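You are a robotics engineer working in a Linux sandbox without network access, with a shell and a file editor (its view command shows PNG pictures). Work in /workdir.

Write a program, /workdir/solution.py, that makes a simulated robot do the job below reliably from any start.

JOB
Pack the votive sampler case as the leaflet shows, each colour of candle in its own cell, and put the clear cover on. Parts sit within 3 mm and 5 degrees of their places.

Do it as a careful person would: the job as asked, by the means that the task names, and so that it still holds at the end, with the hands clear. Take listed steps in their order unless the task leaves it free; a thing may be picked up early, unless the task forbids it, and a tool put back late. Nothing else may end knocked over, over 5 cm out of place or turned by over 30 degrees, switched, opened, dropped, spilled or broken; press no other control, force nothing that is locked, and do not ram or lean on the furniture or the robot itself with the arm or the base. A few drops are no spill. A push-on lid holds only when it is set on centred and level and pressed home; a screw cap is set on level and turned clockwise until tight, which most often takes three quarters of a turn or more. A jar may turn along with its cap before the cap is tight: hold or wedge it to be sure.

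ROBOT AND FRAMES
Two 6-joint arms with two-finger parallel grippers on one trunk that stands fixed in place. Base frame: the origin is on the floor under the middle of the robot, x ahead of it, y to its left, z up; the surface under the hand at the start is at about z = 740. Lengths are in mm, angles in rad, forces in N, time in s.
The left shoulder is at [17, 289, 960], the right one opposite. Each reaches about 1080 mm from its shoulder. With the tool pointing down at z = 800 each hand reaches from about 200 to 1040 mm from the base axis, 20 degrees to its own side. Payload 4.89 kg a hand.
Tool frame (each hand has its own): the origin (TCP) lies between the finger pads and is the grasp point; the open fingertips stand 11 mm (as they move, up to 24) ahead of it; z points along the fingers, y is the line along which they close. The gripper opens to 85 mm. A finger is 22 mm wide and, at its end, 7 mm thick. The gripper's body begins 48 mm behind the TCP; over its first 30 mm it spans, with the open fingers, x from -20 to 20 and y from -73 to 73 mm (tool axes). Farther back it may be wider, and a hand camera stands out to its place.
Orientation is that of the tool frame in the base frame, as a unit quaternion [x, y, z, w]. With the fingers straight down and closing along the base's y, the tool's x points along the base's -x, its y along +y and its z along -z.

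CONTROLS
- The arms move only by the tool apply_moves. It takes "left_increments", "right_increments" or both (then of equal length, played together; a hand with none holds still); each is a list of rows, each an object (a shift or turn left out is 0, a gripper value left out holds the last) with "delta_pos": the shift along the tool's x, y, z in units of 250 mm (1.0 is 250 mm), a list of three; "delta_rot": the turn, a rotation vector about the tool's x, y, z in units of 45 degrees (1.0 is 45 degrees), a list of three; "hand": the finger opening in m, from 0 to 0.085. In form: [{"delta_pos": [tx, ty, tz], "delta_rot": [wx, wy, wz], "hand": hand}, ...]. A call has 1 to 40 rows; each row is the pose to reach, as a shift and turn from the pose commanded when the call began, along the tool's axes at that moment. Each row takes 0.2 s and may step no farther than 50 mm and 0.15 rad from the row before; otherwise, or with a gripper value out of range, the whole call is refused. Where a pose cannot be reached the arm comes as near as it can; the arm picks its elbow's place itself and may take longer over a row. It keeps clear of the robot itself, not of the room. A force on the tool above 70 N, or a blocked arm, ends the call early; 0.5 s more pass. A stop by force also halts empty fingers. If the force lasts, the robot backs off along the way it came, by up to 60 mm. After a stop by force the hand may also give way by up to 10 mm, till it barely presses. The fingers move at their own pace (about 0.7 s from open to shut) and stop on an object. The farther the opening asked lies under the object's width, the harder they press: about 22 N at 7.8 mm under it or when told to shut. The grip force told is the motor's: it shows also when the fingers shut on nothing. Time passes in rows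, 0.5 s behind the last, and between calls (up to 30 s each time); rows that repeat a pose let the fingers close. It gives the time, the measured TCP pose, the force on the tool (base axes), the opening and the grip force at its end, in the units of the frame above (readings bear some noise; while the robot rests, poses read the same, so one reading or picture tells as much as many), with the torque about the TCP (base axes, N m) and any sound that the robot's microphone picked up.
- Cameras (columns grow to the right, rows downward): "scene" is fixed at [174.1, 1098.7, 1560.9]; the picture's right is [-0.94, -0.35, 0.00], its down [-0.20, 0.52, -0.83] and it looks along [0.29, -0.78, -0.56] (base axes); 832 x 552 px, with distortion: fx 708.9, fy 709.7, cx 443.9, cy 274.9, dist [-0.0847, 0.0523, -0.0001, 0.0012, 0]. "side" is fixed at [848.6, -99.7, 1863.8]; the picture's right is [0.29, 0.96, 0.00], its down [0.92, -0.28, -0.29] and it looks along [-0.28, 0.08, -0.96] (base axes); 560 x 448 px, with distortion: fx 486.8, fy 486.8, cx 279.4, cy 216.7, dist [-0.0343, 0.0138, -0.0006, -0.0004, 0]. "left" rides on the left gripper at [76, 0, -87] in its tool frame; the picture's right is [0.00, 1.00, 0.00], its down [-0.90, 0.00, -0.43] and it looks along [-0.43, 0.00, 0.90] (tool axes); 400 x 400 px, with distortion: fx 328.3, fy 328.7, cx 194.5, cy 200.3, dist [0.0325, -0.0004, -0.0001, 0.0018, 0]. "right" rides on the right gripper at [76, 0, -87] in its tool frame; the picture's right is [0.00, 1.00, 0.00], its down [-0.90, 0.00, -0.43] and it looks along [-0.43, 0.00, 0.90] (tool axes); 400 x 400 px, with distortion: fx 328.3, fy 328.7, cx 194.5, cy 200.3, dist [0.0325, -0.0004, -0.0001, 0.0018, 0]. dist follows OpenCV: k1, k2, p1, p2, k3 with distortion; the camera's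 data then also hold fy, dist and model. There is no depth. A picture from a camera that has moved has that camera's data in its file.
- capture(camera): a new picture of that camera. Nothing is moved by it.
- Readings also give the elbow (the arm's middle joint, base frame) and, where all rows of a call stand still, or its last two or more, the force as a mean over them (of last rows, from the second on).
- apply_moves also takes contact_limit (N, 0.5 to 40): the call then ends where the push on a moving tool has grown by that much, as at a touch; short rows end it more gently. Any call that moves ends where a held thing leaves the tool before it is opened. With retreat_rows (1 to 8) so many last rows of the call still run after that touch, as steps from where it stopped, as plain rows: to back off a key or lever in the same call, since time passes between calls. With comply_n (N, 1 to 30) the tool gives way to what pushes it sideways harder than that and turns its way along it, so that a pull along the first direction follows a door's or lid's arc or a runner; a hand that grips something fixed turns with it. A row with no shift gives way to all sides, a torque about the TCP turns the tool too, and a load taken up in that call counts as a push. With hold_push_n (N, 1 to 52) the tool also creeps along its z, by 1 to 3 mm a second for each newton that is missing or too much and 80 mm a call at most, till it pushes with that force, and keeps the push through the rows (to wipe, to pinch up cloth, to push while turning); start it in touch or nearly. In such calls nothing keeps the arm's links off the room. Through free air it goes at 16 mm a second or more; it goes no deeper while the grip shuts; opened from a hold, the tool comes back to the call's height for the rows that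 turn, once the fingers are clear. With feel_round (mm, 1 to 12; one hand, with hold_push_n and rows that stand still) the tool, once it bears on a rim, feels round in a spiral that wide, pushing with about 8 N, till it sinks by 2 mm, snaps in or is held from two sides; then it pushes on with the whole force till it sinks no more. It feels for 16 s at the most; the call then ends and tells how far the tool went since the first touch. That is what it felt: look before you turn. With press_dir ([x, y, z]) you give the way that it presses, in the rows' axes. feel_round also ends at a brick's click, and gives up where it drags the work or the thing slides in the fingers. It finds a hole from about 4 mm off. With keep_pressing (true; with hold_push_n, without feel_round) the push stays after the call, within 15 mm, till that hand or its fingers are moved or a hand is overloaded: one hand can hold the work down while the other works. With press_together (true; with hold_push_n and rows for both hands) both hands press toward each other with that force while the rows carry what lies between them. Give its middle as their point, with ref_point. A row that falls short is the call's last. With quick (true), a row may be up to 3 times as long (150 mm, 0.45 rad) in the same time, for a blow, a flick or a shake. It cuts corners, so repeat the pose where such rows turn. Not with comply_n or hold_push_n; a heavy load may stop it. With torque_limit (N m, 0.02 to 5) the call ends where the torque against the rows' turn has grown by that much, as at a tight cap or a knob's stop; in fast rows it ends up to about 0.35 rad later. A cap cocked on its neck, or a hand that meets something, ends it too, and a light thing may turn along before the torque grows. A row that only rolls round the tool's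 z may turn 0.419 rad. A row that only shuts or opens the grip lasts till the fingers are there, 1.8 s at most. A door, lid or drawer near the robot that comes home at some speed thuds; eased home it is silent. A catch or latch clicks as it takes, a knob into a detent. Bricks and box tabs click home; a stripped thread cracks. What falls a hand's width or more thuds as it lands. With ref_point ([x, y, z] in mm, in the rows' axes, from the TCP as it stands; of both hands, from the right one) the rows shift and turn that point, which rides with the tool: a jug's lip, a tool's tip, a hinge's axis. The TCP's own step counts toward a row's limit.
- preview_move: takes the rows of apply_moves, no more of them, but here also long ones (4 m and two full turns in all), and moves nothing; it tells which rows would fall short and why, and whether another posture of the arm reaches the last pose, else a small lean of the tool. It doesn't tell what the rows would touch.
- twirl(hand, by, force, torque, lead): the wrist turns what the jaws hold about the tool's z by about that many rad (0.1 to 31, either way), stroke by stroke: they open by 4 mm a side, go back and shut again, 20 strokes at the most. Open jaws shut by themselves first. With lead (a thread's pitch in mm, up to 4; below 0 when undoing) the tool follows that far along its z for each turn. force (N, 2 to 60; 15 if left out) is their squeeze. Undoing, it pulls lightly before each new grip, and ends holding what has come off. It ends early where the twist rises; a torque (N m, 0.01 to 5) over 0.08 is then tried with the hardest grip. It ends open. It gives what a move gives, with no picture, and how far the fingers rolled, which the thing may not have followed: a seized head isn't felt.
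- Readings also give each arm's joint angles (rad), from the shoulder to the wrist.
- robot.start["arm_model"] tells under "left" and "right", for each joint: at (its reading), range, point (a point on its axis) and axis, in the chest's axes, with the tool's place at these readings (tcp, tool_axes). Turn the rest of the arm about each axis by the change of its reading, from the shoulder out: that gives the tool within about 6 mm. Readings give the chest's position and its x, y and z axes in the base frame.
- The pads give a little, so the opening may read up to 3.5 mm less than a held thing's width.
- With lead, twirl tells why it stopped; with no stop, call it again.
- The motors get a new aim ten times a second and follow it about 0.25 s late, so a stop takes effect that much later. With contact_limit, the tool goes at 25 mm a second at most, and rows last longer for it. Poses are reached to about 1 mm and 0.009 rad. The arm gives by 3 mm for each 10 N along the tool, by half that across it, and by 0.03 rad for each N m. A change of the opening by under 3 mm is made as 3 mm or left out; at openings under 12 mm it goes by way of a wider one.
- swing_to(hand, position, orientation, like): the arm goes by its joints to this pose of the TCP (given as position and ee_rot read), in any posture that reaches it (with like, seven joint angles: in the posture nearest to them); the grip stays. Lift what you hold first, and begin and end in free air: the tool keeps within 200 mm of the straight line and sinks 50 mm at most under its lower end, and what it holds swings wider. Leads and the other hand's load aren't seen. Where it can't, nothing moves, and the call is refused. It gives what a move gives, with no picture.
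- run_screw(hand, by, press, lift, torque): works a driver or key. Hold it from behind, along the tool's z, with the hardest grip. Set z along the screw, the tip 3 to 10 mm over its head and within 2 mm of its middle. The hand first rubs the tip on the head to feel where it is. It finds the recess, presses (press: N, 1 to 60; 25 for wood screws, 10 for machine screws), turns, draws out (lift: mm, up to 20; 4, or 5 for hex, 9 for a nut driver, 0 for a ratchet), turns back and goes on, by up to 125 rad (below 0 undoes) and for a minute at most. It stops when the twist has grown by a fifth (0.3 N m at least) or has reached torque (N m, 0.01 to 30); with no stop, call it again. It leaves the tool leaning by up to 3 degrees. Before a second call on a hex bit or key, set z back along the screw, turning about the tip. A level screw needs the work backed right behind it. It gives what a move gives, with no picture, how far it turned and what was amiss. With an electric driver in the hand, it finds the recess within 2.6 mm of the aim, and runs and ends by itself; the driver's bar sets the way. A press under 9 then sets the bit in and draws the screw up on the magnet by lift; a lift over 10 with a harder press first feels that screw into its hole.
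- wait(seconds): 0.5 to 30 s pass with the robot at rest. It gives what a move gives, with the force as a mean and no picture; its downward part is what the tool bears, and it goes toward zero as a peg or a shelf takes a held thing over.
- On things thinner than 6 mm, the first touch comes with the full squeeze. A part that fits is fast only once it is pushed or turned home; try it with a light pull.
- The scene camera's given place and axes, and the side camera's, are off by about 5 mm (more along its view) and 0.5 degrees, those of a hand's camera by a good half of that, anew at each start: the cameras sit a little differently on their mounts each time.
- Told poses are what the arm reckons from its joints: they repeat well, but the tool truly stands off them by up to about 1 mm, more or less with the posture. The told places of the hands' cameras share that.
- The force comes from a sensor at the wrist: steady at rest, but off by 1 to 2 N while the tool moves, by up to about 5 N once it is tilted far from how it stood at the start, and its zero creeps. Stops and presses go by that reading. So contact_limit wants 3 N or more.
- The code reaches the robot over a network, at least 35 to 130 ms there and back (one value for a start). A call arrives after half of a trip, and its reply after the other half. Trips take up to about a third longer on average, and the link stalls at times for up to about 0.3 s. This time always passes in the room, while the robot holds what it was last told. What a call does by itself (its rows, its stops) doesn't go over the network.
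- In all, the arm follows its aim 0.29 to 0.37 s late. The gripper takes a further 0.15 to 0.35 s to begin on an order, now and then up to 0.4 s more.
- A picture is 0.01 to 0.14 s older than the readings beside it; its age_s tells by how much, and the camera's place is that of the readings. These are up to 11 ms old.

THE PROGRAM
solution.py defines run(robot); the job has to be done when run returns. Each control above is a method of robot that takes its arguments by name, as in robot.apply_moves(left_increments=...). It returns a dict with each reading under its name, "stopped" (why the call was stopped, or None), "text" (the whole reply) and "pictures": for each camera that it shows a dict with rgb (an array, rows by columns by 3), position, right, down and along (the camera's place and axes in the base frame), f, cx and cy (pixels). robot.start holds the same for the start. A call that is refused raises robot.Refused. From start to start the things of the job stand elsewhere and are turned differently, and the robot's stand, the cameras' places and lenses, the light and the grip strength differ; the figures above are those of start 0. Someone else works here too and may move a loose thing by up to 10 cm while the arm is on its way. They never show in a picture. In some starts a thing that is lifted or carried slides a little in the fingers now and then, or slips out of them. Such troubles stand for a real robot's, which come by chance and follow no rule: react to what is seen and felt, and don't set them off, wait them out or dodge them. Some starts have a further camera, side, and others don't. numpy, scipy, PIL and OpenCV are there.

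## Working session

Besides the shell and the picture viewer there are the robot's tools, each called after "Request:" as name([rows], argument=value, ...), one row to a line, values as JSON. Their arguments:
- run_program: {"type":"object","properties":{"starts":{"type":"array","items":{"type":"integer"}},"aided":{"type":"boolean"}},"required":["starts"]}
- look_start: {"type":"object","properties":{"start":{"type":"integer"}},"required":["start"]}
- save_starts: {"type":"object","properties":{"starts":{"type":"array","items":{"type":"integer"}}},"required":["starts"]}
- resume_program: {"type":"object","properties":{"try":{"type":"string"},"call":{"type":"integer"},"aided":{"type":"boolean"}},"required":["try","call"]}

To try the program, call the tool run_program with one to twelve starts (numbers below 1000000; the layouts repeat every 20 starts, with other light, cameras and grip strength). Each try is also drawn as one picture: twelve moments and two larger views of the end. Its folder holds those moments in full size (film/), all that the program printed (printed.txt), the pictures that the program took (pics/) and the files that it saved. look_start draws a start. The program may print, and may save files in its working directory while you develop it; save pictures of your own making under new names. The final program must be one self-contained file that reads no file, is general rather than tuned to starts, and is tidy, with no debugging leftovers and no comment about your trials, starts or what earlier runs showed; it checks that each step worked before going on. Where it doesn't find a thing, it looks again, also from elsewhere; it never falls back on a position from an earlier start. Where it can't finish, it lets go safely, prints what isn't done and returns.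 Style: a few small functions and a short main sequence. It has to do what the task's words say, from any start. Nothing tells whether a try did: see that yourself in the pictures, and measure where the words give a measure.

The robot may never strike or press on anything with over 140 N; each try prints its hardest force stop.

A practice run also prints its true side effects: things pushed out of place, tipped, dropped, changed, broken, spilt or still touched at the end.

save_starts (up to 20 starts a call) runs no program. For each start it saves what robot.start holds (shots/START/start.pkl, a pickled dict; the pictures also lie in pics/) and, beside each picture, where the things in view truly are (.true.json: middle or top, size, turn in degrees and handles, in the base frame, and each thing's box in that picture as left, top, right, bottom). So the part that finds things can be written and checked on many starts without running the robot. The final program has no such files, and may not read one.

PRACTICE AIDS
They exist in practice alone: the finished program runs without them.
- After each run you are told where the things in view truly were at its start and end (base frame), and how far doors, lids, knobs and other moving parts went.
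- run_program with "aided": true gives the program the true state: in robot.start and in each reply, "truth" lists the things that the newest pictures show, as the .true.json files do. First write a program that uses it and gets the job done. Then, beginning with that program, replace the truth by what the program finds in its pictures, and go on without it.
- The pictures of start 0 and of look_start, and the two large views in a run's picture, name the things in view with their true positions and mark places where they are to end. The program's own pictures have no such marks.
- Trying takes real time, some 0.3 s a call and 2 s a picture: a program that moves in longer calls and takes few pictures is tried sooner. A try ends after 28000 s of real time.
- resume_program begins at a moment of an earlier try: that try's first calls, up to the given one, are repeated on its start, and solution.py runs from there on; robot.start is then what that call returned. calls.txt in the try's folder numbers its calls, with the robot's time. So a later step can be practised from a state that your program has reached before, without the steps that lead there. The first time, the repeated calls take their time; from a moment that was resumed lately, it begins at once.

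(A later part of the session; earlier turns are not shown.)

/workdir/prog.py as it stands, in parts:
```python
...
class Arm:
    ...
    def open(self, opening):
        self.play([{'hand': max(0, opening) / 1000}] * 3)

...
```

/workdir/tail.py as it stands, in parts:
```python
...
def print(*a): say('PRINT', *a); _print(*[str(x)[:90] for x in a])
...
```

Request:
run_program(starts=[100,101,102,103,104,105,106,107,108,109,110,111])

```text
start 100: the program ran to its end; ended at 1209 s after 754 calls; force stops 0; side effects: none; picture: runs/033_start100/film.png
truly, at the start (base frame, mm): sampler case middle [609.0, -27.0, 757.0], turned -90.0 degrees; long divider middle [828.0, 263.0, 760.0], turned -89.0 degrees; short divider middle [787.0, 329.0, 760.0], turned -89.0 degrees; short divider middle [789.0, 197.0, 760.0], turned -89.0 degrees; short divider middle [748.0, 262.0, 760.0], turned -89.0 degrees; votive glass middle [400.0, -43.0, 760.0], turned 168.0 degrees; votive candle middle [617.0, -440.0, 767.0], turned 19.0 degrees; votive glass middle [592.0, 465.0, 760.0], turned 132.0 degrees; votive candle middle [562.0, -333.0, 767.0], turned 179.0 degrees; votive glass middle [481.0, 119.0, 760.0], turned 47.0 degrees; votive candle middle [503.0, -258.0, 767.0], turned -66.0 degrees; votive glass middle [645.0, 296.0, 760.0], turned -180.0 degrees; votive candle middle [465.0, 3.0, 767.0], turned 169.0 degrees; votive glass middle [492.0, 345.0, 760.0], turned 78.0 degrees; votive candle middle [790.0, -323.0, 767.0], turned -145.0 degrees; votive glass middle [967.0, 236.0, 760.0], turned 30.0 degrees
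truly, at the end (base frame, mm): sampler case middle [610.0, -27.0, 757.0], turned -90.0 degrees; long divider middle [610.0, -28.0, 759.0], turned -90.0 degrees; short divider middle [610.0, -87.0, 759.0], turned 180.0 degrees; short divider middle [611.0, 31.0, 759.0], turned 0.0 degrees; short divider middle [610.0, -28.0, 759.0], turned 180.0 degrees; votive glass middle [640.0, 1.0, 765.0], turned -180.0 degrees; votive candle middle [639.0, 60.0, 777.0], turned 79.0 degrees; votive glass middle [580.0, -56.0, 765.0], turned 72.0 degrees; votive candle middle [640.0, 2.0, 777.0], turned -134.0 degrees; votive glass middle [639.0, 61.0, 765.0], turned 18.0 degrees; votive candle middle [639.0, -57.0, 777.0], turned -25.0 degrees; votive glass middle [639.0, -57.0, 765.0], turned 136.0 degrees; votive candle middle [638.0, -117.0, 777.0], turned 155.0 degrees; votive glass middle [639.0, -116.0, 765.0], turned 15.0 degrees; votive candle middle [580.0, 60.0, 777.0], turned -101.0 degrees; votive glass middle [581.0, 3.0, 765.0], turned -16.0 degrees
Setback: the orange is not where it was
Setback: the right arm stopped in row 5 (right hand): the held thing left the tool; the commanded pose is now the measured one
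The case is packed and covered.

start 101: the program ran to its end; ended at 1146 s after 712 calls; force stops 0; side effects: none; picture: runs/033_start101/film.png
truly, at the start (base frame, mm): sampler case middle [468.0, 1.0, 757.0], turned -8.0 degrees; long divider middle [809.0, 320.0, 760.0], turned -90.0 degrees; short divider middle [769.0, 386.0, 760.0], turned -90.0 degrees; short divider middle [769.0, 254.0, 760.0], turned -90.0 degrees; short divider middle [729.0, 320.0, 760.0], turned -90.0 degrees; votive glass middle [639.0, 423.0, 760.0], turned -155.0 degrees; votive candle middle [643.0, -228.0, 767.0], turned -120.0 degrees; votive glass middle [655.0, 159.0, 760.0], turned 60.0 degrees; votive candle middle [509.0, -143.0, 767.0], turned -143.0 degrees; votive glass middle [628.0, 253.0, 760.0], turned 180.0 degrees; votive candle middle [572.0, -190.0, 767.0], turned 86.0 degrees; votive glass middle [396.0, 350.0, 760.0], turned 149.0 degrees; votive candle middle [691.0, -373.0, 767.0], turned 164.0 degrees; votive glass middle [881.0, 226.0, 760.0], turned 45.0 degrees; votive candle middle [355.0, -163.0, 767.0], turned 161.0 degrees; votive glass middle [550.0, 258.0, 760.0], turned 130.0 degrees
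truly, at the end (base frame, mm): sampler case middle [470.0, 1.0, 757.0], turned -9.0 degrees; long divider middle [470.0, 1.0, 759.0], turned 171.0 degrees; short divider middle [528.0, -8.0, 759.0], turned 81.0 degrees; short divider middle [411.0, 9.0, 759.0], turned 81.0 degrees; short divider middle [470.0, 0.0, 759.0], turned 81.0 degrees; votive glass middle [495.0, -33.0, 765.0], turned 136.0 degrees; votive candle middle [387.0, 43.0, 777.0], turned -84.0 degrees; votive glass middle [444.0, 35.0, 765.0], turned 11.0 degrees; votive candle middle [445.0, 34.0, 777.0], turned -126.0 degrees; votive glass middle [561.0, 17.0, 765.0], turned 128.0 degrees; votive candle middle [503.0, 25.0, 777.0], turned 109.0 degrees; votive glass middle [436.0, -23.0, 765.0], turned 82.0 degrees; votive candle middle [562.0, 17.0, 777.0], turned -145.0 degrees; votive glass middle [377.0, -15.0, 765.0], turned 6.0 degrees; votive candle middle [377.0, -15.0, 777.0], turned -177.0 degrees; votive glass middle [503.0, 26.0, 765.0], turned 77.0 degrees
Setback: the glass is not where it was
The case is packed and covered.

start 102: the program ran to its end; ended at 1161 s after 714 calls; force stops 0; side effects: none; picture: runs/033_start102/film.png
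truly, at the start (base frame, mm): sampler case middle [513.0, -113.0, 757.0], turned -8.0 degrees; long divider middle [860.0, 338.0, 760.0], turned -72.0 degrees; short divider middle [801.0, 388.0, 760.0], turned -72.0 degrees; short divider middle [842.0, 262.0, 760.0], turned -72.0 degrees; short divider middle [784.0, 313.0, 760.0], turned -72.0 degrees; votive glass middle [499.0, 48.0, 760.0], turned 21.0 degrees; votive candle middle [533.0, -313.0, 767.0], turned -28.0 degrees; votive glass middle [587.0, 288.0, 760.0], turned -169.0 degrees; votive candle middle [661.0, -313.0, 767.0], turned 36.0 degrees; votive glass middle [643.0, 93.0, 760.0], turned 69.0 degrees; votive candle middle [680.0, -450.0, 767.0], turned -132.0 degrees; votive glass middle [533.0, 194.0, 760.0], turned 43.0 degrees; votive candle middle [763.0, -224.0, 767.0], turned 174.0 degrees; votive glass middle [505.0, 364.0, 760.0], turned -169.0 degrees; votive candle middle [702.0, -235.0, 767.0], turned 98.0 degrees; votive glass middle [684.0, 343.0, 760.0], turned 159.0 degrees
truly, at the end (base frame, mm): sampler case middle [511.0, -113.0, 757.0], turned -9.0 degrees; long divider middle [511.0, -114.0, 759.0], turned -9.0 degrees; short divider middle [569.0, -123.0, 759.0], turned -98.0 degrees; short divider middle [453.0, -105.0, 759.0], turned -99.0 degrees; short divider middle [512.0, -113.0, 759.0], turned -99.0 degrees; votive glass middle [428.0, -71.0, 765.0], turned 0.0 degrees; votive candle middle [428.0, -72.0, 777.0], turned 8.0 degrees; votive glass middle [603.0, -97.0, 765.0], turned 141.0 degrees; votive candle middle [487.0, -80.0, 777.0], turned 79.0 degrees; votive glass middle [486.0, -80.0, 765.0], turned 34.0 degrees; votive candle middle [545.0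, -89.0, 777.0], turned -67.0 degrees; votive glass middle [545.0, -88.0, 765.0], turned 7.0 degrees; votive candle middle [603.0, -97.0, 777.0], turned -147.0 degrees; votive glass middle [419.0, -129.0, 765.0], turned 124.0 degrees; votive candle middle [419.0, -129.0, 777.0], turned 136.0 degrees; votive glass middle [477.0, -138.0, 765.0], turned 105.0 degrees
The case is packed and covered.

start 103: the program ran to its end; ended at 1094 s after 671 calls; force stops 0; side effects: none; picture: runs/033_start103/film.png
truly, at the start (base frame, mm): sampler case middle [601.0, 10.0, 757.0], turned -90.0 degrees; long divider middle [864.0, 343.0, 760.0], turned -79.0 degrees; short divider middle [812.0, 400.0, 760.0], turned -79.0 degrees; short divider middle [838.0, 271.0, 760.0], turned -79.0 degrees; short divider middle [786.0, 328.0, 760.0], turned -79.0 degrees; votive glass middle [486.0, 186.0, 760.0], turned -178.0 degrees; votive candle middle [649.0, -430.0, 767.0], turned -54.0 degrees; votive glass middle [459.0, 428.0, 760.0], turned 56.0 degrees; votive candle middle [648.0, -249.0, 767.0], turned 58.0 degrees; votive glass middle [580.0, 221.0, 760.0], turned 51.0 degrees; votive candle middle [676.0, -173.0, 767.0], turned -68.0 degrees; votive glass middle [693.0, 261.0, 760.0], turned 171.0 degrees; votive candle middle [482.0, -401.0, 767.0], turned -5.0 degrees; votive glass middle [381.0, 252.0, 760.0], turned -122.0 degrees; votive candle middle [426.0, -210.0, 767.0], turned -102.0 degrees; votive glass middle [689.0, 358.0, 760.0], turned 62.0 degrees
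truly, at the end (base frame, mm): sampler case middle [602.0, 9.0, 757.0], turned -90.0 degrees; long divider middle [601.0, 9.0, 759.0], turned -90.0 degrees; short divider middle [602.0, -51.0, 759.0], turned -180.0 degrees; short divider middle [601.0, 68.0, 759.0], turned 0.0 degrees; short divider middle [602.0, 8.0, 759.0], turned 0.0 degrees; votive glass middle [631.0, 97.0, 765.0], turned 151.0 degrees; votive candle middle [629.0, 97.0, 777.0], turned 8.0 degrees; votive glass middle [572.0, 38.0, 765.0], turned 0.0 degrees; votive candle middle [630.0, 39.0, 777.0], turned 102.0 degrees; votive glass middle [630.0, 39.0, 765.0], turned 8.0 degrees; votive candle middle [631.0, -21.0, 777.0], turned -37.0 degrees; votive glass middle [631.0, -21.0, 765.0], turned 124.0 degrees; votive candle middle [631.0, -80.0, 777.0], turned 56.0 degrees; votive glass middle [631.0, -80.0, 765.0], turned -159.0 degrees; votive candle middle [572.0, 97.0, 777.0], turned -73.0 degrees; votive glass middle [572.0, 97.0, 765.0], turned 15.0 degrees
The case is packed and covered.

start 104: the program ran to its end; ended at 1074 s after 683 calls; force stops 0; side effects: none; picture: runs/033_start104/film.png
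truly, at the start (base frame, mm): sampler case middle [551.0, 10.0, 757.0], turned -90.0 degrees; long divider middle [759.0, 320.0, 760.0], turned -90.0 degrees; short divider middle [719.0, 386.0, 760.0], turned -90.0 degrees; short divider middle [719.0, 254.0, 760.0], turned -90.0 degrees; short divider middle [679.0, 320.0, 760.0], turned -90.0 degrees; votive glass middle [414.0, 270.0, 760.0], turned 116.0 degrees; votive candle middle [760.0, -311.0, 767.0], turned 0.0 degrees; votive glass middle [686.0, 503.0, 760.0], turned 111.0 degrees; votive candle middle [600.0, -495.0, 767.0], turned -106.0 degrees; votive glass middle [558.0, 337.0, 760.0], turned -78.0 degrees; votive candle middle [543.0, -220.0, 767.0], turned 87.0 degrees; votive glass middle [410.0, 484.0, 760.0], turned 79.0 degrees; votive candle middle [562.0, -343.0, 767.0], turned -83.0 degrees; votive glass middle [399.0, 13.0, 760.0], turned 61.0 degrees; votive candle middle [711.0, -374.0, 767.0], turned -100.0 degrees; votive glass middle [833.0, 288.0, 760.0], turned 23.0 degrees
truly, at the end (base frame, mm): sampler case middle [550.0, 10.0, 757.0], turned -90.0 degrees; long divider middle [550.0, 10.0, 759.0], turned 90.0 degrees; short divider middle [550.0, -50.0, 759.0], turned 180.0 degrees; short divider middle [549.0, 69.0, 759.0], turned -180.0 degrees; short divider middle [550.0, 10.0, 759.0], turned 180.0 degrees; votive glass middle [579.0, 40.0, 765.0], turned 71.0 degrees; votive candle middle [579.0, 98.0, 777.0], turned 44.0 degrees; votive glass middle [521.0, -19.0, 765.0], turned 52.0 degrees; votive candle middle [579.0, 39.0, 777.0], turned 29.0 degrees; votive glass middle [579.0, -20.0, 765.0], turned -122.0 degrees; votive candle middle [580.0, -20.0,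 777.0], turned 131.0 degrees; votive glass middle [520.0, 40.0, 765.0], turned 6.0 degrees; votive candle middle [579.0, -79.0, 777.0], turned -27.0 degrees; votive glass middle [579.0, 98.0, 765.0], turned 47.0 degrees; votive candle middle [520.0, 97.0, 777.0], turned -40.0 degrees; votive glass middle [579.0, -79.0, 765.0], turned -21.0 degrees
The case is packed and covered.

start 105: the program ran to its end; ended at 1093 s after 655 calls; force stops 0; side effects: none; picture: runs/033_start105/film.png
truly, at the start (base frame, mm): sampler case middle [551.0, 10.0, 757.0], turned -90.0 degrees; long divider middle [771.0, 362.0, 760.0], turned -96.0 degrees; short divider middle [739.0, 432.0, 760.0], turned -96.0 degrees; short divider middle [725.0, 301.0, 760.0], turned -96.0 degrees; short divider middle [692.0, 371.0, 760.0], turned -96.0 degrees; votive glass middle [479.0, 342.0, 760.0], turned -131.0 degrees; votive candle middle [571.0, -533.0, 767.0], turned 46.0 degrees; votive glass middle [581.0, 312.0, 760.0], turned -154.0 degrees; votive candle middle [632.0, -189.0, 767.0], turned 130.0 degrees; votive glass middle [582.0, 410.0, 760.0], turned 151.0 degrees; votive candle middle [567.0, -432.0, 767.0], turned -64.0 degrees; votive glass middle [458.0, 182.0, 760.0], turned -90.0 degrees; votive candle middle [723.0, -186.0, 767.0], turned 128.0 degrees; votive glass middle [608.0, 203.0, 760.0], turned 116.0 degrees; votive candle middle [428.0, 9.0, 767.0], turned -147.0 degrees; votive glass middle [738.0, 191.0, 760.0], turned -72.0 degrees
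truly, at the end (base frame, mm): sampler case middle [553.0, 11.0, 757.0], turned -89.0 degrees; long divider middle [553.0, 11.0, 759.0], turned 90.0 degrees; short divider middle [553.0, -48.0, 759.0], turned -179.0 degrees; short divider middle [552.0, 70.0, 759.0], turned -180.0 degrees; short divider middle [553.0, 11.0, 759.0], turned -179.0 degrees; votive glass middle [522.0, 99.0, 765.0], turned -173.0 degrees; votive candle middle [581.0, 100.0, 777.0], turned 164.0 degrees; votive glass middle [583.0, -77.0, 765.0], turned 164.0 degrees; votive candle middle [582.0, 40.0, 777.0], turned 160.0 degrees; votive glass middle [524.0, 40.0, 765.0], turned 91.0 degrees; votive candle middle [583.0, -19.0, 777.0], turned -5.0 degrees; votive glass middle [581.0, 99.0, 765.0], turned -119.0 degrees; votive candle middle [583.0, -79.0, 777.0], turned 161.0 degrees; votive glass middle [582.0, 41.0, 765.0], turned 87.0 degrees; votive candle middle [523.0, 99.0, 777.0], turned -162.0 degrees; votive glass middle [583.0, -18.0, 765.0], turned -25.0 degrees
The case is packed and covered.

start 106: the program ran to its end; ended at 1127 s after 670 calls; force stops 0; side effects: none; picture: runs/033_start106/film.png
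truly, at the start (base frame, mm): sampler case middle [707.0, 1.0, 757.0], turned -90.0 degrees; long divider middle [865.0, 285.0, 760.0], turned -86.0 degrees; short divider middle [820.0, 348.0, 760.0], turned -86.0 degrees; short divider middle [829.0, 216.0, 760.0], turned -86.0 degrees; short divider middle [785.0, 279.0, 760.0], turned -86.0 degrees; votive glass middle [537.0, 204.0, 760.0], turned 62.0 degrees; votive candle middle [520.0, -142.0, 767.0], turned -101.0 degrees; votive glass middle [679.0, 189.0, 760.0], turned 80.0 degrees; votive candle middle [846.0, -195.0, 767.0], turned 101.0 degrees; votive glass middle [610.0, 370.0, 760.0], turned -90.0 degrees; votive candle middle [603.0, -83.0, 767.0], turned -85.0 degrees; votive glass middle [899.0, 468.0, 760.0], turned -173.0 degrees; votive candle middle [464.0, -309.0, 767.0], turned 100.0 degrees; votive glass middle [679.0, 380.0, 760.0], turned 174.0 degrees; votive candle middle [759.0, -439.0, 767.0], turned -63.0 degrees; votive glass middle [497.0, 32.0, 760.0], turned 112.0 degrees
truly, at the end (base frame, mm): sampler case middle [708.0, 1.0, 757.0], turned -90.0 degrees; long divider middle [708.0, 1.0, 759.0], turned -90.0 degrees; short divider middle [708.0, -58.0, 759.0], turned -180.0 degrees; short divider middle [707.0, 60.0, 759.0], turned 0.0 degrees; short divider middle [707.0, 1.0, 759.0], turned 0.0 degrees; votive glass middle [736.0, 32.0, 765.0], turned 35.0 degrees; votive candle middle [736.0, 89.0, 777.0], turned -72.0 degrees; votive glass middle [736.0, 90.0, 765.0], turned 51.0 degrees; votive candle middle [736.0, 31.0, 777.0], turned 93.0 degrees; votive glass middle [736.0, -87.0, 765.0], turned -149.0 degrees; votive candle middle [737.0, -28.0, 777.0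], turned -54.0 degrees; votive glass middle [678.0, 31.0, 765.0], turned 130.0 degrees; votive candle middle [737.0, -87.0, 777.0], turned 148.0 degrees; votive glass middle [679.0, 89.0, 765.0], turned 115.0 degrees; votive candle middle [678.0, 89.0, 777.0], turned 12.0 degrees; votive glass middle [737.0, -28.0, 765.0], turned 99.0 degrees
The case is packed and covered.

start 107: the program ran to its end; ended at 1078 s after 663 calls; force stops 0; side effects: none; picture: runs/033_start107/film.png
truly, at the start (base frame, mm): sampler case middle [712.0, 34.0, 757.0], turned 88.0 degrees; long divider middle [979.0, 342.0, 760.0], turned -79.0 degrees; short divider middle [927.0, 398.0, 760.0], turned -79.0 degrees; short divider middle [953.0, 269.0, 760.0], turned -79.0 degrees; short divider middle [901.0, 326.0, 760.0], turned -79.0 degrees; votive glass middle [583.0, -33.0, 760.0], turned 85.0 degrees; votive candle middle [685.0, -354.0, 767.0], turned 81.0 degrees; votive glass middle [679.0, 262.0, 760.0], turned 125.0 degrees; votive candle middle [710.0, -188.0, 767.0], turned 151.0 degrees; votive glass middle [502.0, 484.0, 760.0], turned -99.0 degrees; votive candle middle [794.0, -156.0, 767.0], turned -76.0 degrees; votive glass middle [538.0, 391.0, 760.0], turned 9.0 degrees; votive candle middle [784.0, -281.0, 767.0], turned -142.0 degrees; votive glass middle [754.0, 412.0, 760.0], turned -148.0 degrees; votive candle middle [645.0, -167.0, 767.0], turned 85.0 degrees; votive glass middle [679.0, 532.0, 760.0], turned 158.0 degrees
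truly, at the end (base frame, mm): sampler case middle [712.0, 33.0, 757.0], turned 88.0 degrees; long divider middle [712.0, 33.0, 759.0], turned -92.0 degrees; short divider middle [711.0, -26.0, 759.0], turned -1.0 degrees; short divider middle [714.0, 92.0, 759.0], turned -1.0 degrees; short divider middle [713.0, 33.0, 759.0], turned -1.0 degrees; votive glass middle [743.0, 121.0, 765.0], turned 97.0 degrees; votive candle middle [744.0, 121.0, 777.0], turned 124.0 degrees; votive glass middle [740.0, 3.0, 765.0], turned 76.0 degrees; votive candle middle [742.0, 62.0, 777.0], turned -179.0 degrees; votive glass middle [683.0, 63.0, 765.0], turned -167.0 degrees; votive candle middle [741.0, 3.0, 777.0], turned -77.0 degrees; votive glass middle [739.0, -56.0, 765.0], turned -54.0 degrees; votive candle middle [739.0, -56.0, 777.0], turned -99.0 degrees; votive glass middle [685.0, 123.0, 765.0], turned 146.0 degrees; votive candle middle [684.0, 122.0, 777.0], turned 115.0 degrees; votive glass middle [682.0, 5.0, 765.0], turned 101.0 degrees
The case is packed and covered.

start 108: the program ran to its end; ended at 1304 s after 803 calls; force stops 0; side effects: none; picture: runs/033_start108/film.png
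truly, at the start (base frame, mm): sampler case middle [557.0, -30.0, 757.0], turned -89.0 degrees; long divider middle [748.0, 278.0, 760.0], turned -91.0 degrees; short divider middle [709.0, 345.0, 760.0], turned -91.0 degrees; short divider middle [707.0, 213.0, 760.0], turned -91.0 degrees; short divider middle [668.0, 279.0, 760.0], turned -91.0 degrees; votive glass middle [422.0, 47.0, 760.0], turned 143.0 degrees; votive candle middle [552.0, -420.0, 767.0], turned 179.0 degrees; votive glass middle [450.0, 161.0, 760.0], turned -16.0 degrees; votive candle middle [632.0, -255.0, 767.0], turned 82.0 degrees; votive glass middle [592.0, 272.0, 760.0], turned 137.0 degrees; votive candle middle [719.0, -400.0, 767.0], turned -117.0 degrees; votive glass middle [404.0, 286.0, 760.0], turned -61.0 degrees; votive candle middle [560.0, -230.0, 767.0], turned 73.0 degrees; votive glass middle [871.0, 254.0, 760.0], turned 103.0 degrees; votive candle middle [362.0, -95.0, 767.0], turned -13.0 degrees; votive glass middle [463.0, 364.0, 760.0], turned 16.0 degrees
truly, at the end (base frame, mm): sampler case middle [557.0, -30.0, 757.0], turned -89.0 degrees; long divider middle [556.0, -31.0, 759.0], turned -89.0 degrees; short divider middle [558.0, -90.0, 759.0], turned -179.0 degrees; short divider middle [555.0, 28.0, 759.0], turned 2.0 degrees; short divider middle [557.0, -31.0, 759.0], turned -179.0 degrees; votive glass middle [585.0, 59.0, 765.0], turned 131.0 degrees; votive candle middle [584.0, 59.0, 777.0], turned -112.0 degrees; votive glass middle [585.0, 1.0, 765.0], turned -45.0 degrees; votive candle middle [585.0, -1.0, 777.0], turned 134.0 degrees; votive glass middle [586.0, -59.0, 765.0], turned 95.0 degrees; votive candle middle [586.0, -60.0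, 777.0], turned -51.0 degrees; votive glass middle [588.0, -119.0, 765.0], turned -102.0 degrees; votive candle middle [588.0, -118.0, 777.0], turned 117.0 degrees; votive glass middle [525.0, 58.0, 765.0], turned 59.0 degrees; votive candle middle [526.0, 58.0, 777.0], turned 3.0 degrees; votive glass middle [526.0, -1.0, 765.0], turned -23.0 degrees
Setback: the left arm stopped in row 4 (left hand): the held thing left the tool; the commanded pose is now the measured one
Setback: the red is not where it was
Setback: the right arm stopped in row 5 (right hand): the held thing left the tool; the commanded pose is now the measured one
The case is packed and covered.

start 109: the program ran to its end; ended at 1086 s after 677 calls; force stops 0; side effects: none; picture: runs/033_start109/film.png
truly, at the start (base frame, mm): sampler case middle [594.0, 46.0, 757.0], turned -167.0 degrees; long divider middle [873.0, 278.0, 760.0], turned -92.0 degrees; short divider middle [835.0, 345.0, 760.0], turned -92.0 degrees; short divider middle [831.0, 213.0, 760.0], turned -92.0 degrees; short divider middle [793.0, 280.0, 760.0], turned -92.0 degrees; votive glass middle [615.0, 180.0, 760.0], turned -3.0 degrees; votive candle middle [658.0, -408.0, 767.0], turned 171.0 degrees; votive glass middle [959.0, 216.0, 760.0], turned 28.0 degrees; votive candle middle [489.0, -261.0, 767.0], turned -175.0 degrees; votive glass middle [825.0, 480.0, 760.0], turned 130.0 degrees; votive candle middle [874.0, -366.0, 767.0], turned 115.0 degrees; votive glass middle [527.0, 227.0, 760.0], turned 27.0 degrees; votive candle middle [774.0, -467.0, 767.0], turned 139.0 degrees; votive glass middle [687.0, 363.0, 760.0], turned -67.0 degrees; votive candle middle [818.0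, -197.0, 767.0], turned -84.0 degrees; votive glass middle [554.0, 349.0, 760.0], turned -71.0 degrees
truly, at the end (base frame, mm): sampler case middle [595.0, 45.0, 757.0], turned -167.0 degrees; long divider middle [595.0, 45.0, 759.0], turned 13.0 degrees; short divider middle [538.0, 32.0, 759.0], turned 103.0 degrees; short divider middle [595.0, 45.0, 759.0], turned -77.0 degrees; short divider middle [652.0, 58.0, 759.0], turned 103.0 degrees; votive glass middle [688.0, 37.0, 765.0], turned -17.0 degrees; votive candle middle [688.0, 36.0, 777.0], turned -122.0 degrees; votive glass middle [617.0, 79.0, 765.0], turned -2.0 degrees; votive candle middle [631.0, 23.0, 777.0], turned -126.0 degrees; votive glass middle [559.0, 67.0, 765.0], turned 81.0 degrees; votive candle middle [573.0, 9.0, 777.0], turned 176.0 degrees; votive glass middle [629.0, 23.0, 765.0], turned -3.0 degrees; votive candle middle [516.0, -4.0, 777.0], turned -103.0 degrees; votive glass middle [515.0, -3.0, 765.0], turned -96.0 degrees; votive candle middle [675.0, 93.0, 777.0], turned -25.0 degrees; votive glass middle [673.0, 93.0, 765.0], turned -102.0 degrees
The case is packed and covered.

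start 110: the program ran to its end; ended at 1207 s after 707 calls; force stops 0; side effects: none; picture: runs/033_start110/film.png
truly, at the start (base frame, mm): sampler case middle [494.0, 2.0, 757.0], turned 152.0 degrees; long divider middle [859.0, 270.0, 760.0], turned -90.0 degrees; short divider middle [819.0, 336.0, 760.0], turned -90.0 degrees; short divider middle [819.0, 204.0, 760.0], turned -90.0 degrees; short divider middle [779.0, 270.0, 760.0], turned -90.0 degrees; votive glass middle [920.0, 280.0, 760.0], turned 173.0 degrees; votive candle middle [449.0, -431.0, 767.0], turned 4.0 degrees; votive glass middle [645.0, 254.0, 760.0], turned 11.0 degrees; votive candle middle [661.0, -368.0, 767.0], turned 44.0 degrees; votive glass middle [680.0, 426.0, 760.0], turned -48.0 degrees; votive candle middle [524.0, -422.0, 767.0], turned 128.0 degrees; votive glass middle [672.0, 178.0, 760.0], turned -163.0 degrees; votive candle middle [535.0, -577.0, 767.0], turned -60.0 degrees; votive glass middle [506.0, 395.0, 760.0], turned -109.0 degrees; votive candle middle [490.0, -159.0, 767.0], turned -174.0 degrees; votive glass middle [594.0, 347.0, 760.0], turned -104.0 degrees
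truly, at the end (base frame, mm): sampler case middle [496.0, 1.0, 757.0], turned 152.0 degrees; long divider middle [496.0, 1.0, 759.0], turned -28.0 degrees; short divider middle [548.0, -27.0, 759.0], turned 62.0 degrees; short divider middle [444.0, 28.0, 759.0], turned -118.0 degrees; short divider middle [496.0, 1.0, 759.0], turned 62.0 degrees; votive glass middle [404.0, 16.0, 765.0], turned 100.0 degrees; votive candle middle [432.0, 68.0, 777.0], turned 46.0 degrees; votive glass middle [484.0, 41.0, 765.0], turned -58.0 degrees; votive candle middle [483.0, 40.0, 777.0], turned 74.0 degrees; votive glass middle [457.0, -11.0, 765.0], turned -133.0 degrees; votive candle middle [536.0, 13.0, 777.0], turned 158.0 degrees; votive glass middle [431.0, 68.0, 765.0], turned 141.0 degrees; votive candle middle [589.0, -14.0, 777.0], turned 5.0 degrees; votive glass middle [589.0, -14.0, 765.0], turned 163.0 degrees; votive candle middle [404.0, 16.0, 777.0], turned -171.0 degrees; votive glass middle [536.0, 13.0, 765.0], turned -176.0 degrees
Setback: the green is not where it was
The case is packed and covered.

start 111: the program ran to its end; ended at 1036 s after 647 calls; force stops 0; side effects: none; picture: runs/033_start111/film.png
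truly, at the start (base frame, mm): sampler case middle [464.0, -100.0, 757.0], turned 5.0 degrees; long divider middle [761.0, 208.0, 760.0], turned -97.0 degrees; short divider middle [729.0, 279.0, 760.0], turned -97.0 degrees; short divider middle [714.0, 148.0, 760.0], turned -97.0 degrees; short divider middle [682.0, 218.0, 760.0], turned -97.0 degrees; votive glass middle [419.0, 293.0, 760.0], turned -2.0 degrees; votive candle middle [533.0, -602.0, 767.0], turned 52.0 degrees; votive glass middle [589.0, 425.0, 760.0], turned 129.0 degrees; votive candle middle [624.0, -476.0, 767.0], turned -48.0 degrees; votive glass middle [435.0, 49.0, 760.0], turned 62.0 degrees; votive candle middle [385.0, -278.0, 767.0], turned 84.0 degrees; votive glass middle [499.0, 413.0, 760.0], turned 81.0 degrees; votive candle middle [518.0, -304.0, 767.0], turned 70.0 degrees; votive glass middle [601.0, 68.0, 760.0], turned -119.0 degrees; votive candle middle [576.0, -242.0, 767.0], turned -91.0 degrees; votive glass middle [347.0, 35.0, 760.0], turned 164.0 degrees
truly, at the end (base frame, mm): sampler case middle [464.0, -101.0, 757.0], turned 4.0 degrees; long divider middle [464.0, -101.0, 759.0], turned 4.0 degrees; short divider middle [405.0, -106.0, 759.0], turned 94.0 degrees; short divider middle [523.0, -96.0, 759.0], turned -86.0 degrees; short divider middle [464.0, -101.0, 759.0], turned 94.0 degrees; votive glass middle [378.0, -136.0, 765.0], turned -41.0 degrees; votive candle middle [554.0, -124.0, 777.0], turned 128.0 degrees; votive glass middle [432.0, -73.0, 765.0], turned 75.0 degrees; votive candle middle [496.0, -129.0, 777.0], turned 21.0 degrees; votive glass middle [496.0, -127.0, 765.0], turned 50.0 degrees; votive candle middle [437.0, -133.0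, 777.0], turned 137.0 degrees; votive glass middle [491.0, -69.0, 765.0], turned 27.0 degrees; votive candle middle [379.0, -138.0, 777.0], turned 121.0 degrees; votive glass middle [436.0, -132.0, 765.0], turned -141.0 degrees; votive candle middle [550.0, -65.0, 777.0], turned -39.0 degrees; votive glass middle [555.0, -123.0, 765.0], turned 151.0 degrees
The case is packed and covered.
```

```bash
cd /workdir && cmp prog.py solution.py && echo "solution.py is the clean build"; cp solution.py final_033.py; ls runs/033_start100 runs/033_start100/film; python3 -c "
from PIL import Image
import glob
for f in sorted(glob.glob('runs/033_start100/film/*'))[-4:]+['runs/033_start100/film.png']: print(f, Image.open(f).size)"
```

```text
solution.py is the clean build
runs/033_start100:
calls.txt
film
film.png
pics
printed.txt
solution.py

runs/033_start100/film:
00_0s.png
01_35s.png
02_93s.png
03_143s.png
04_202s.png
05_282s.png
06_434s.png
07_597s.png
08_742s.png
09_869s.png
10_1073s.png
11_1209s.png
runs/033_start100/film/08_742s.png (640, 400)
runs/033_start100/film/09_869s.png (640, 400)
runs/033_start100/film/10_1073s.png (640, 400)
runs/033_start100/film/11_1209s.png (640, 400)
runs/033_start100/film.png (1280, 1000)
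```

View /workdir/runs/033_start108/film.png

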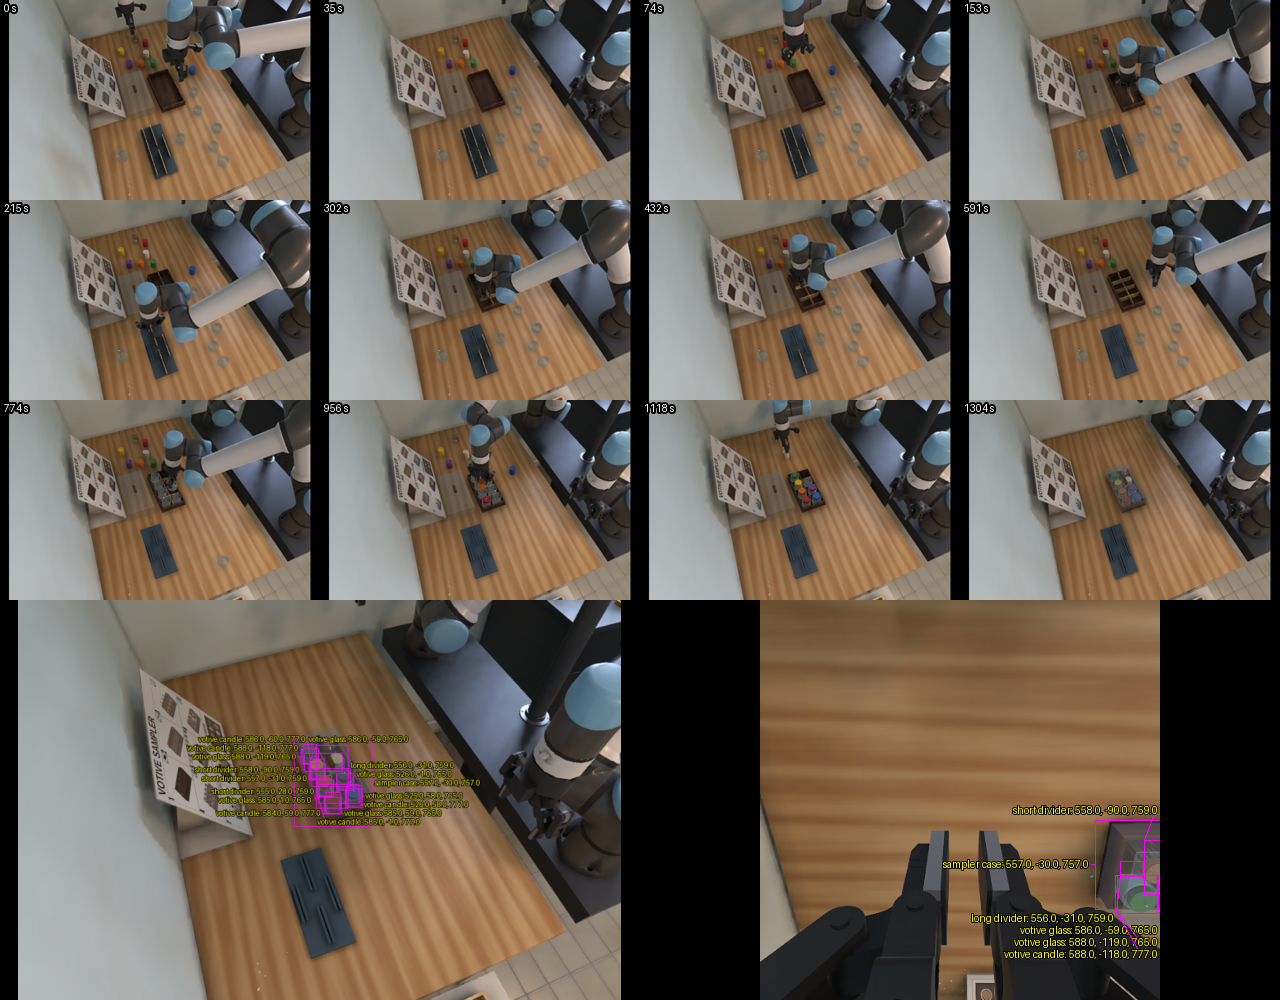

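```bash
cd /workdir; ls runs | grep 033; ls runs/033_start100 runs/033_start100/film; ls runs/033_start100/pics | tail -8; cmp solution.py final_033.py && echo same; wc -l solution.py
```

```text
033_start100
033_start101
033_start102
033_start103
033_start104
033_start105
033_start106
033_start107
033_start108
033_start109
033_start110
033_start111
runs/033_start100:
calls.txt
film
film.png
pics
printed.txt
solution.py

runs/033_start100/film:
00_0s.png
01_35s.png
02_93s.png
03_143s.png
04_202s.png
05_282s.png
06_434s.png
07_597s.png
08_742s.png
09_869s.png
10_1073s.png
11_1209s.png
786_right.json
786_right.png
789_right.json
789_right.png
795_right.json
795_right.png
799_right.json
799_right.png
same
976 solution.py
```

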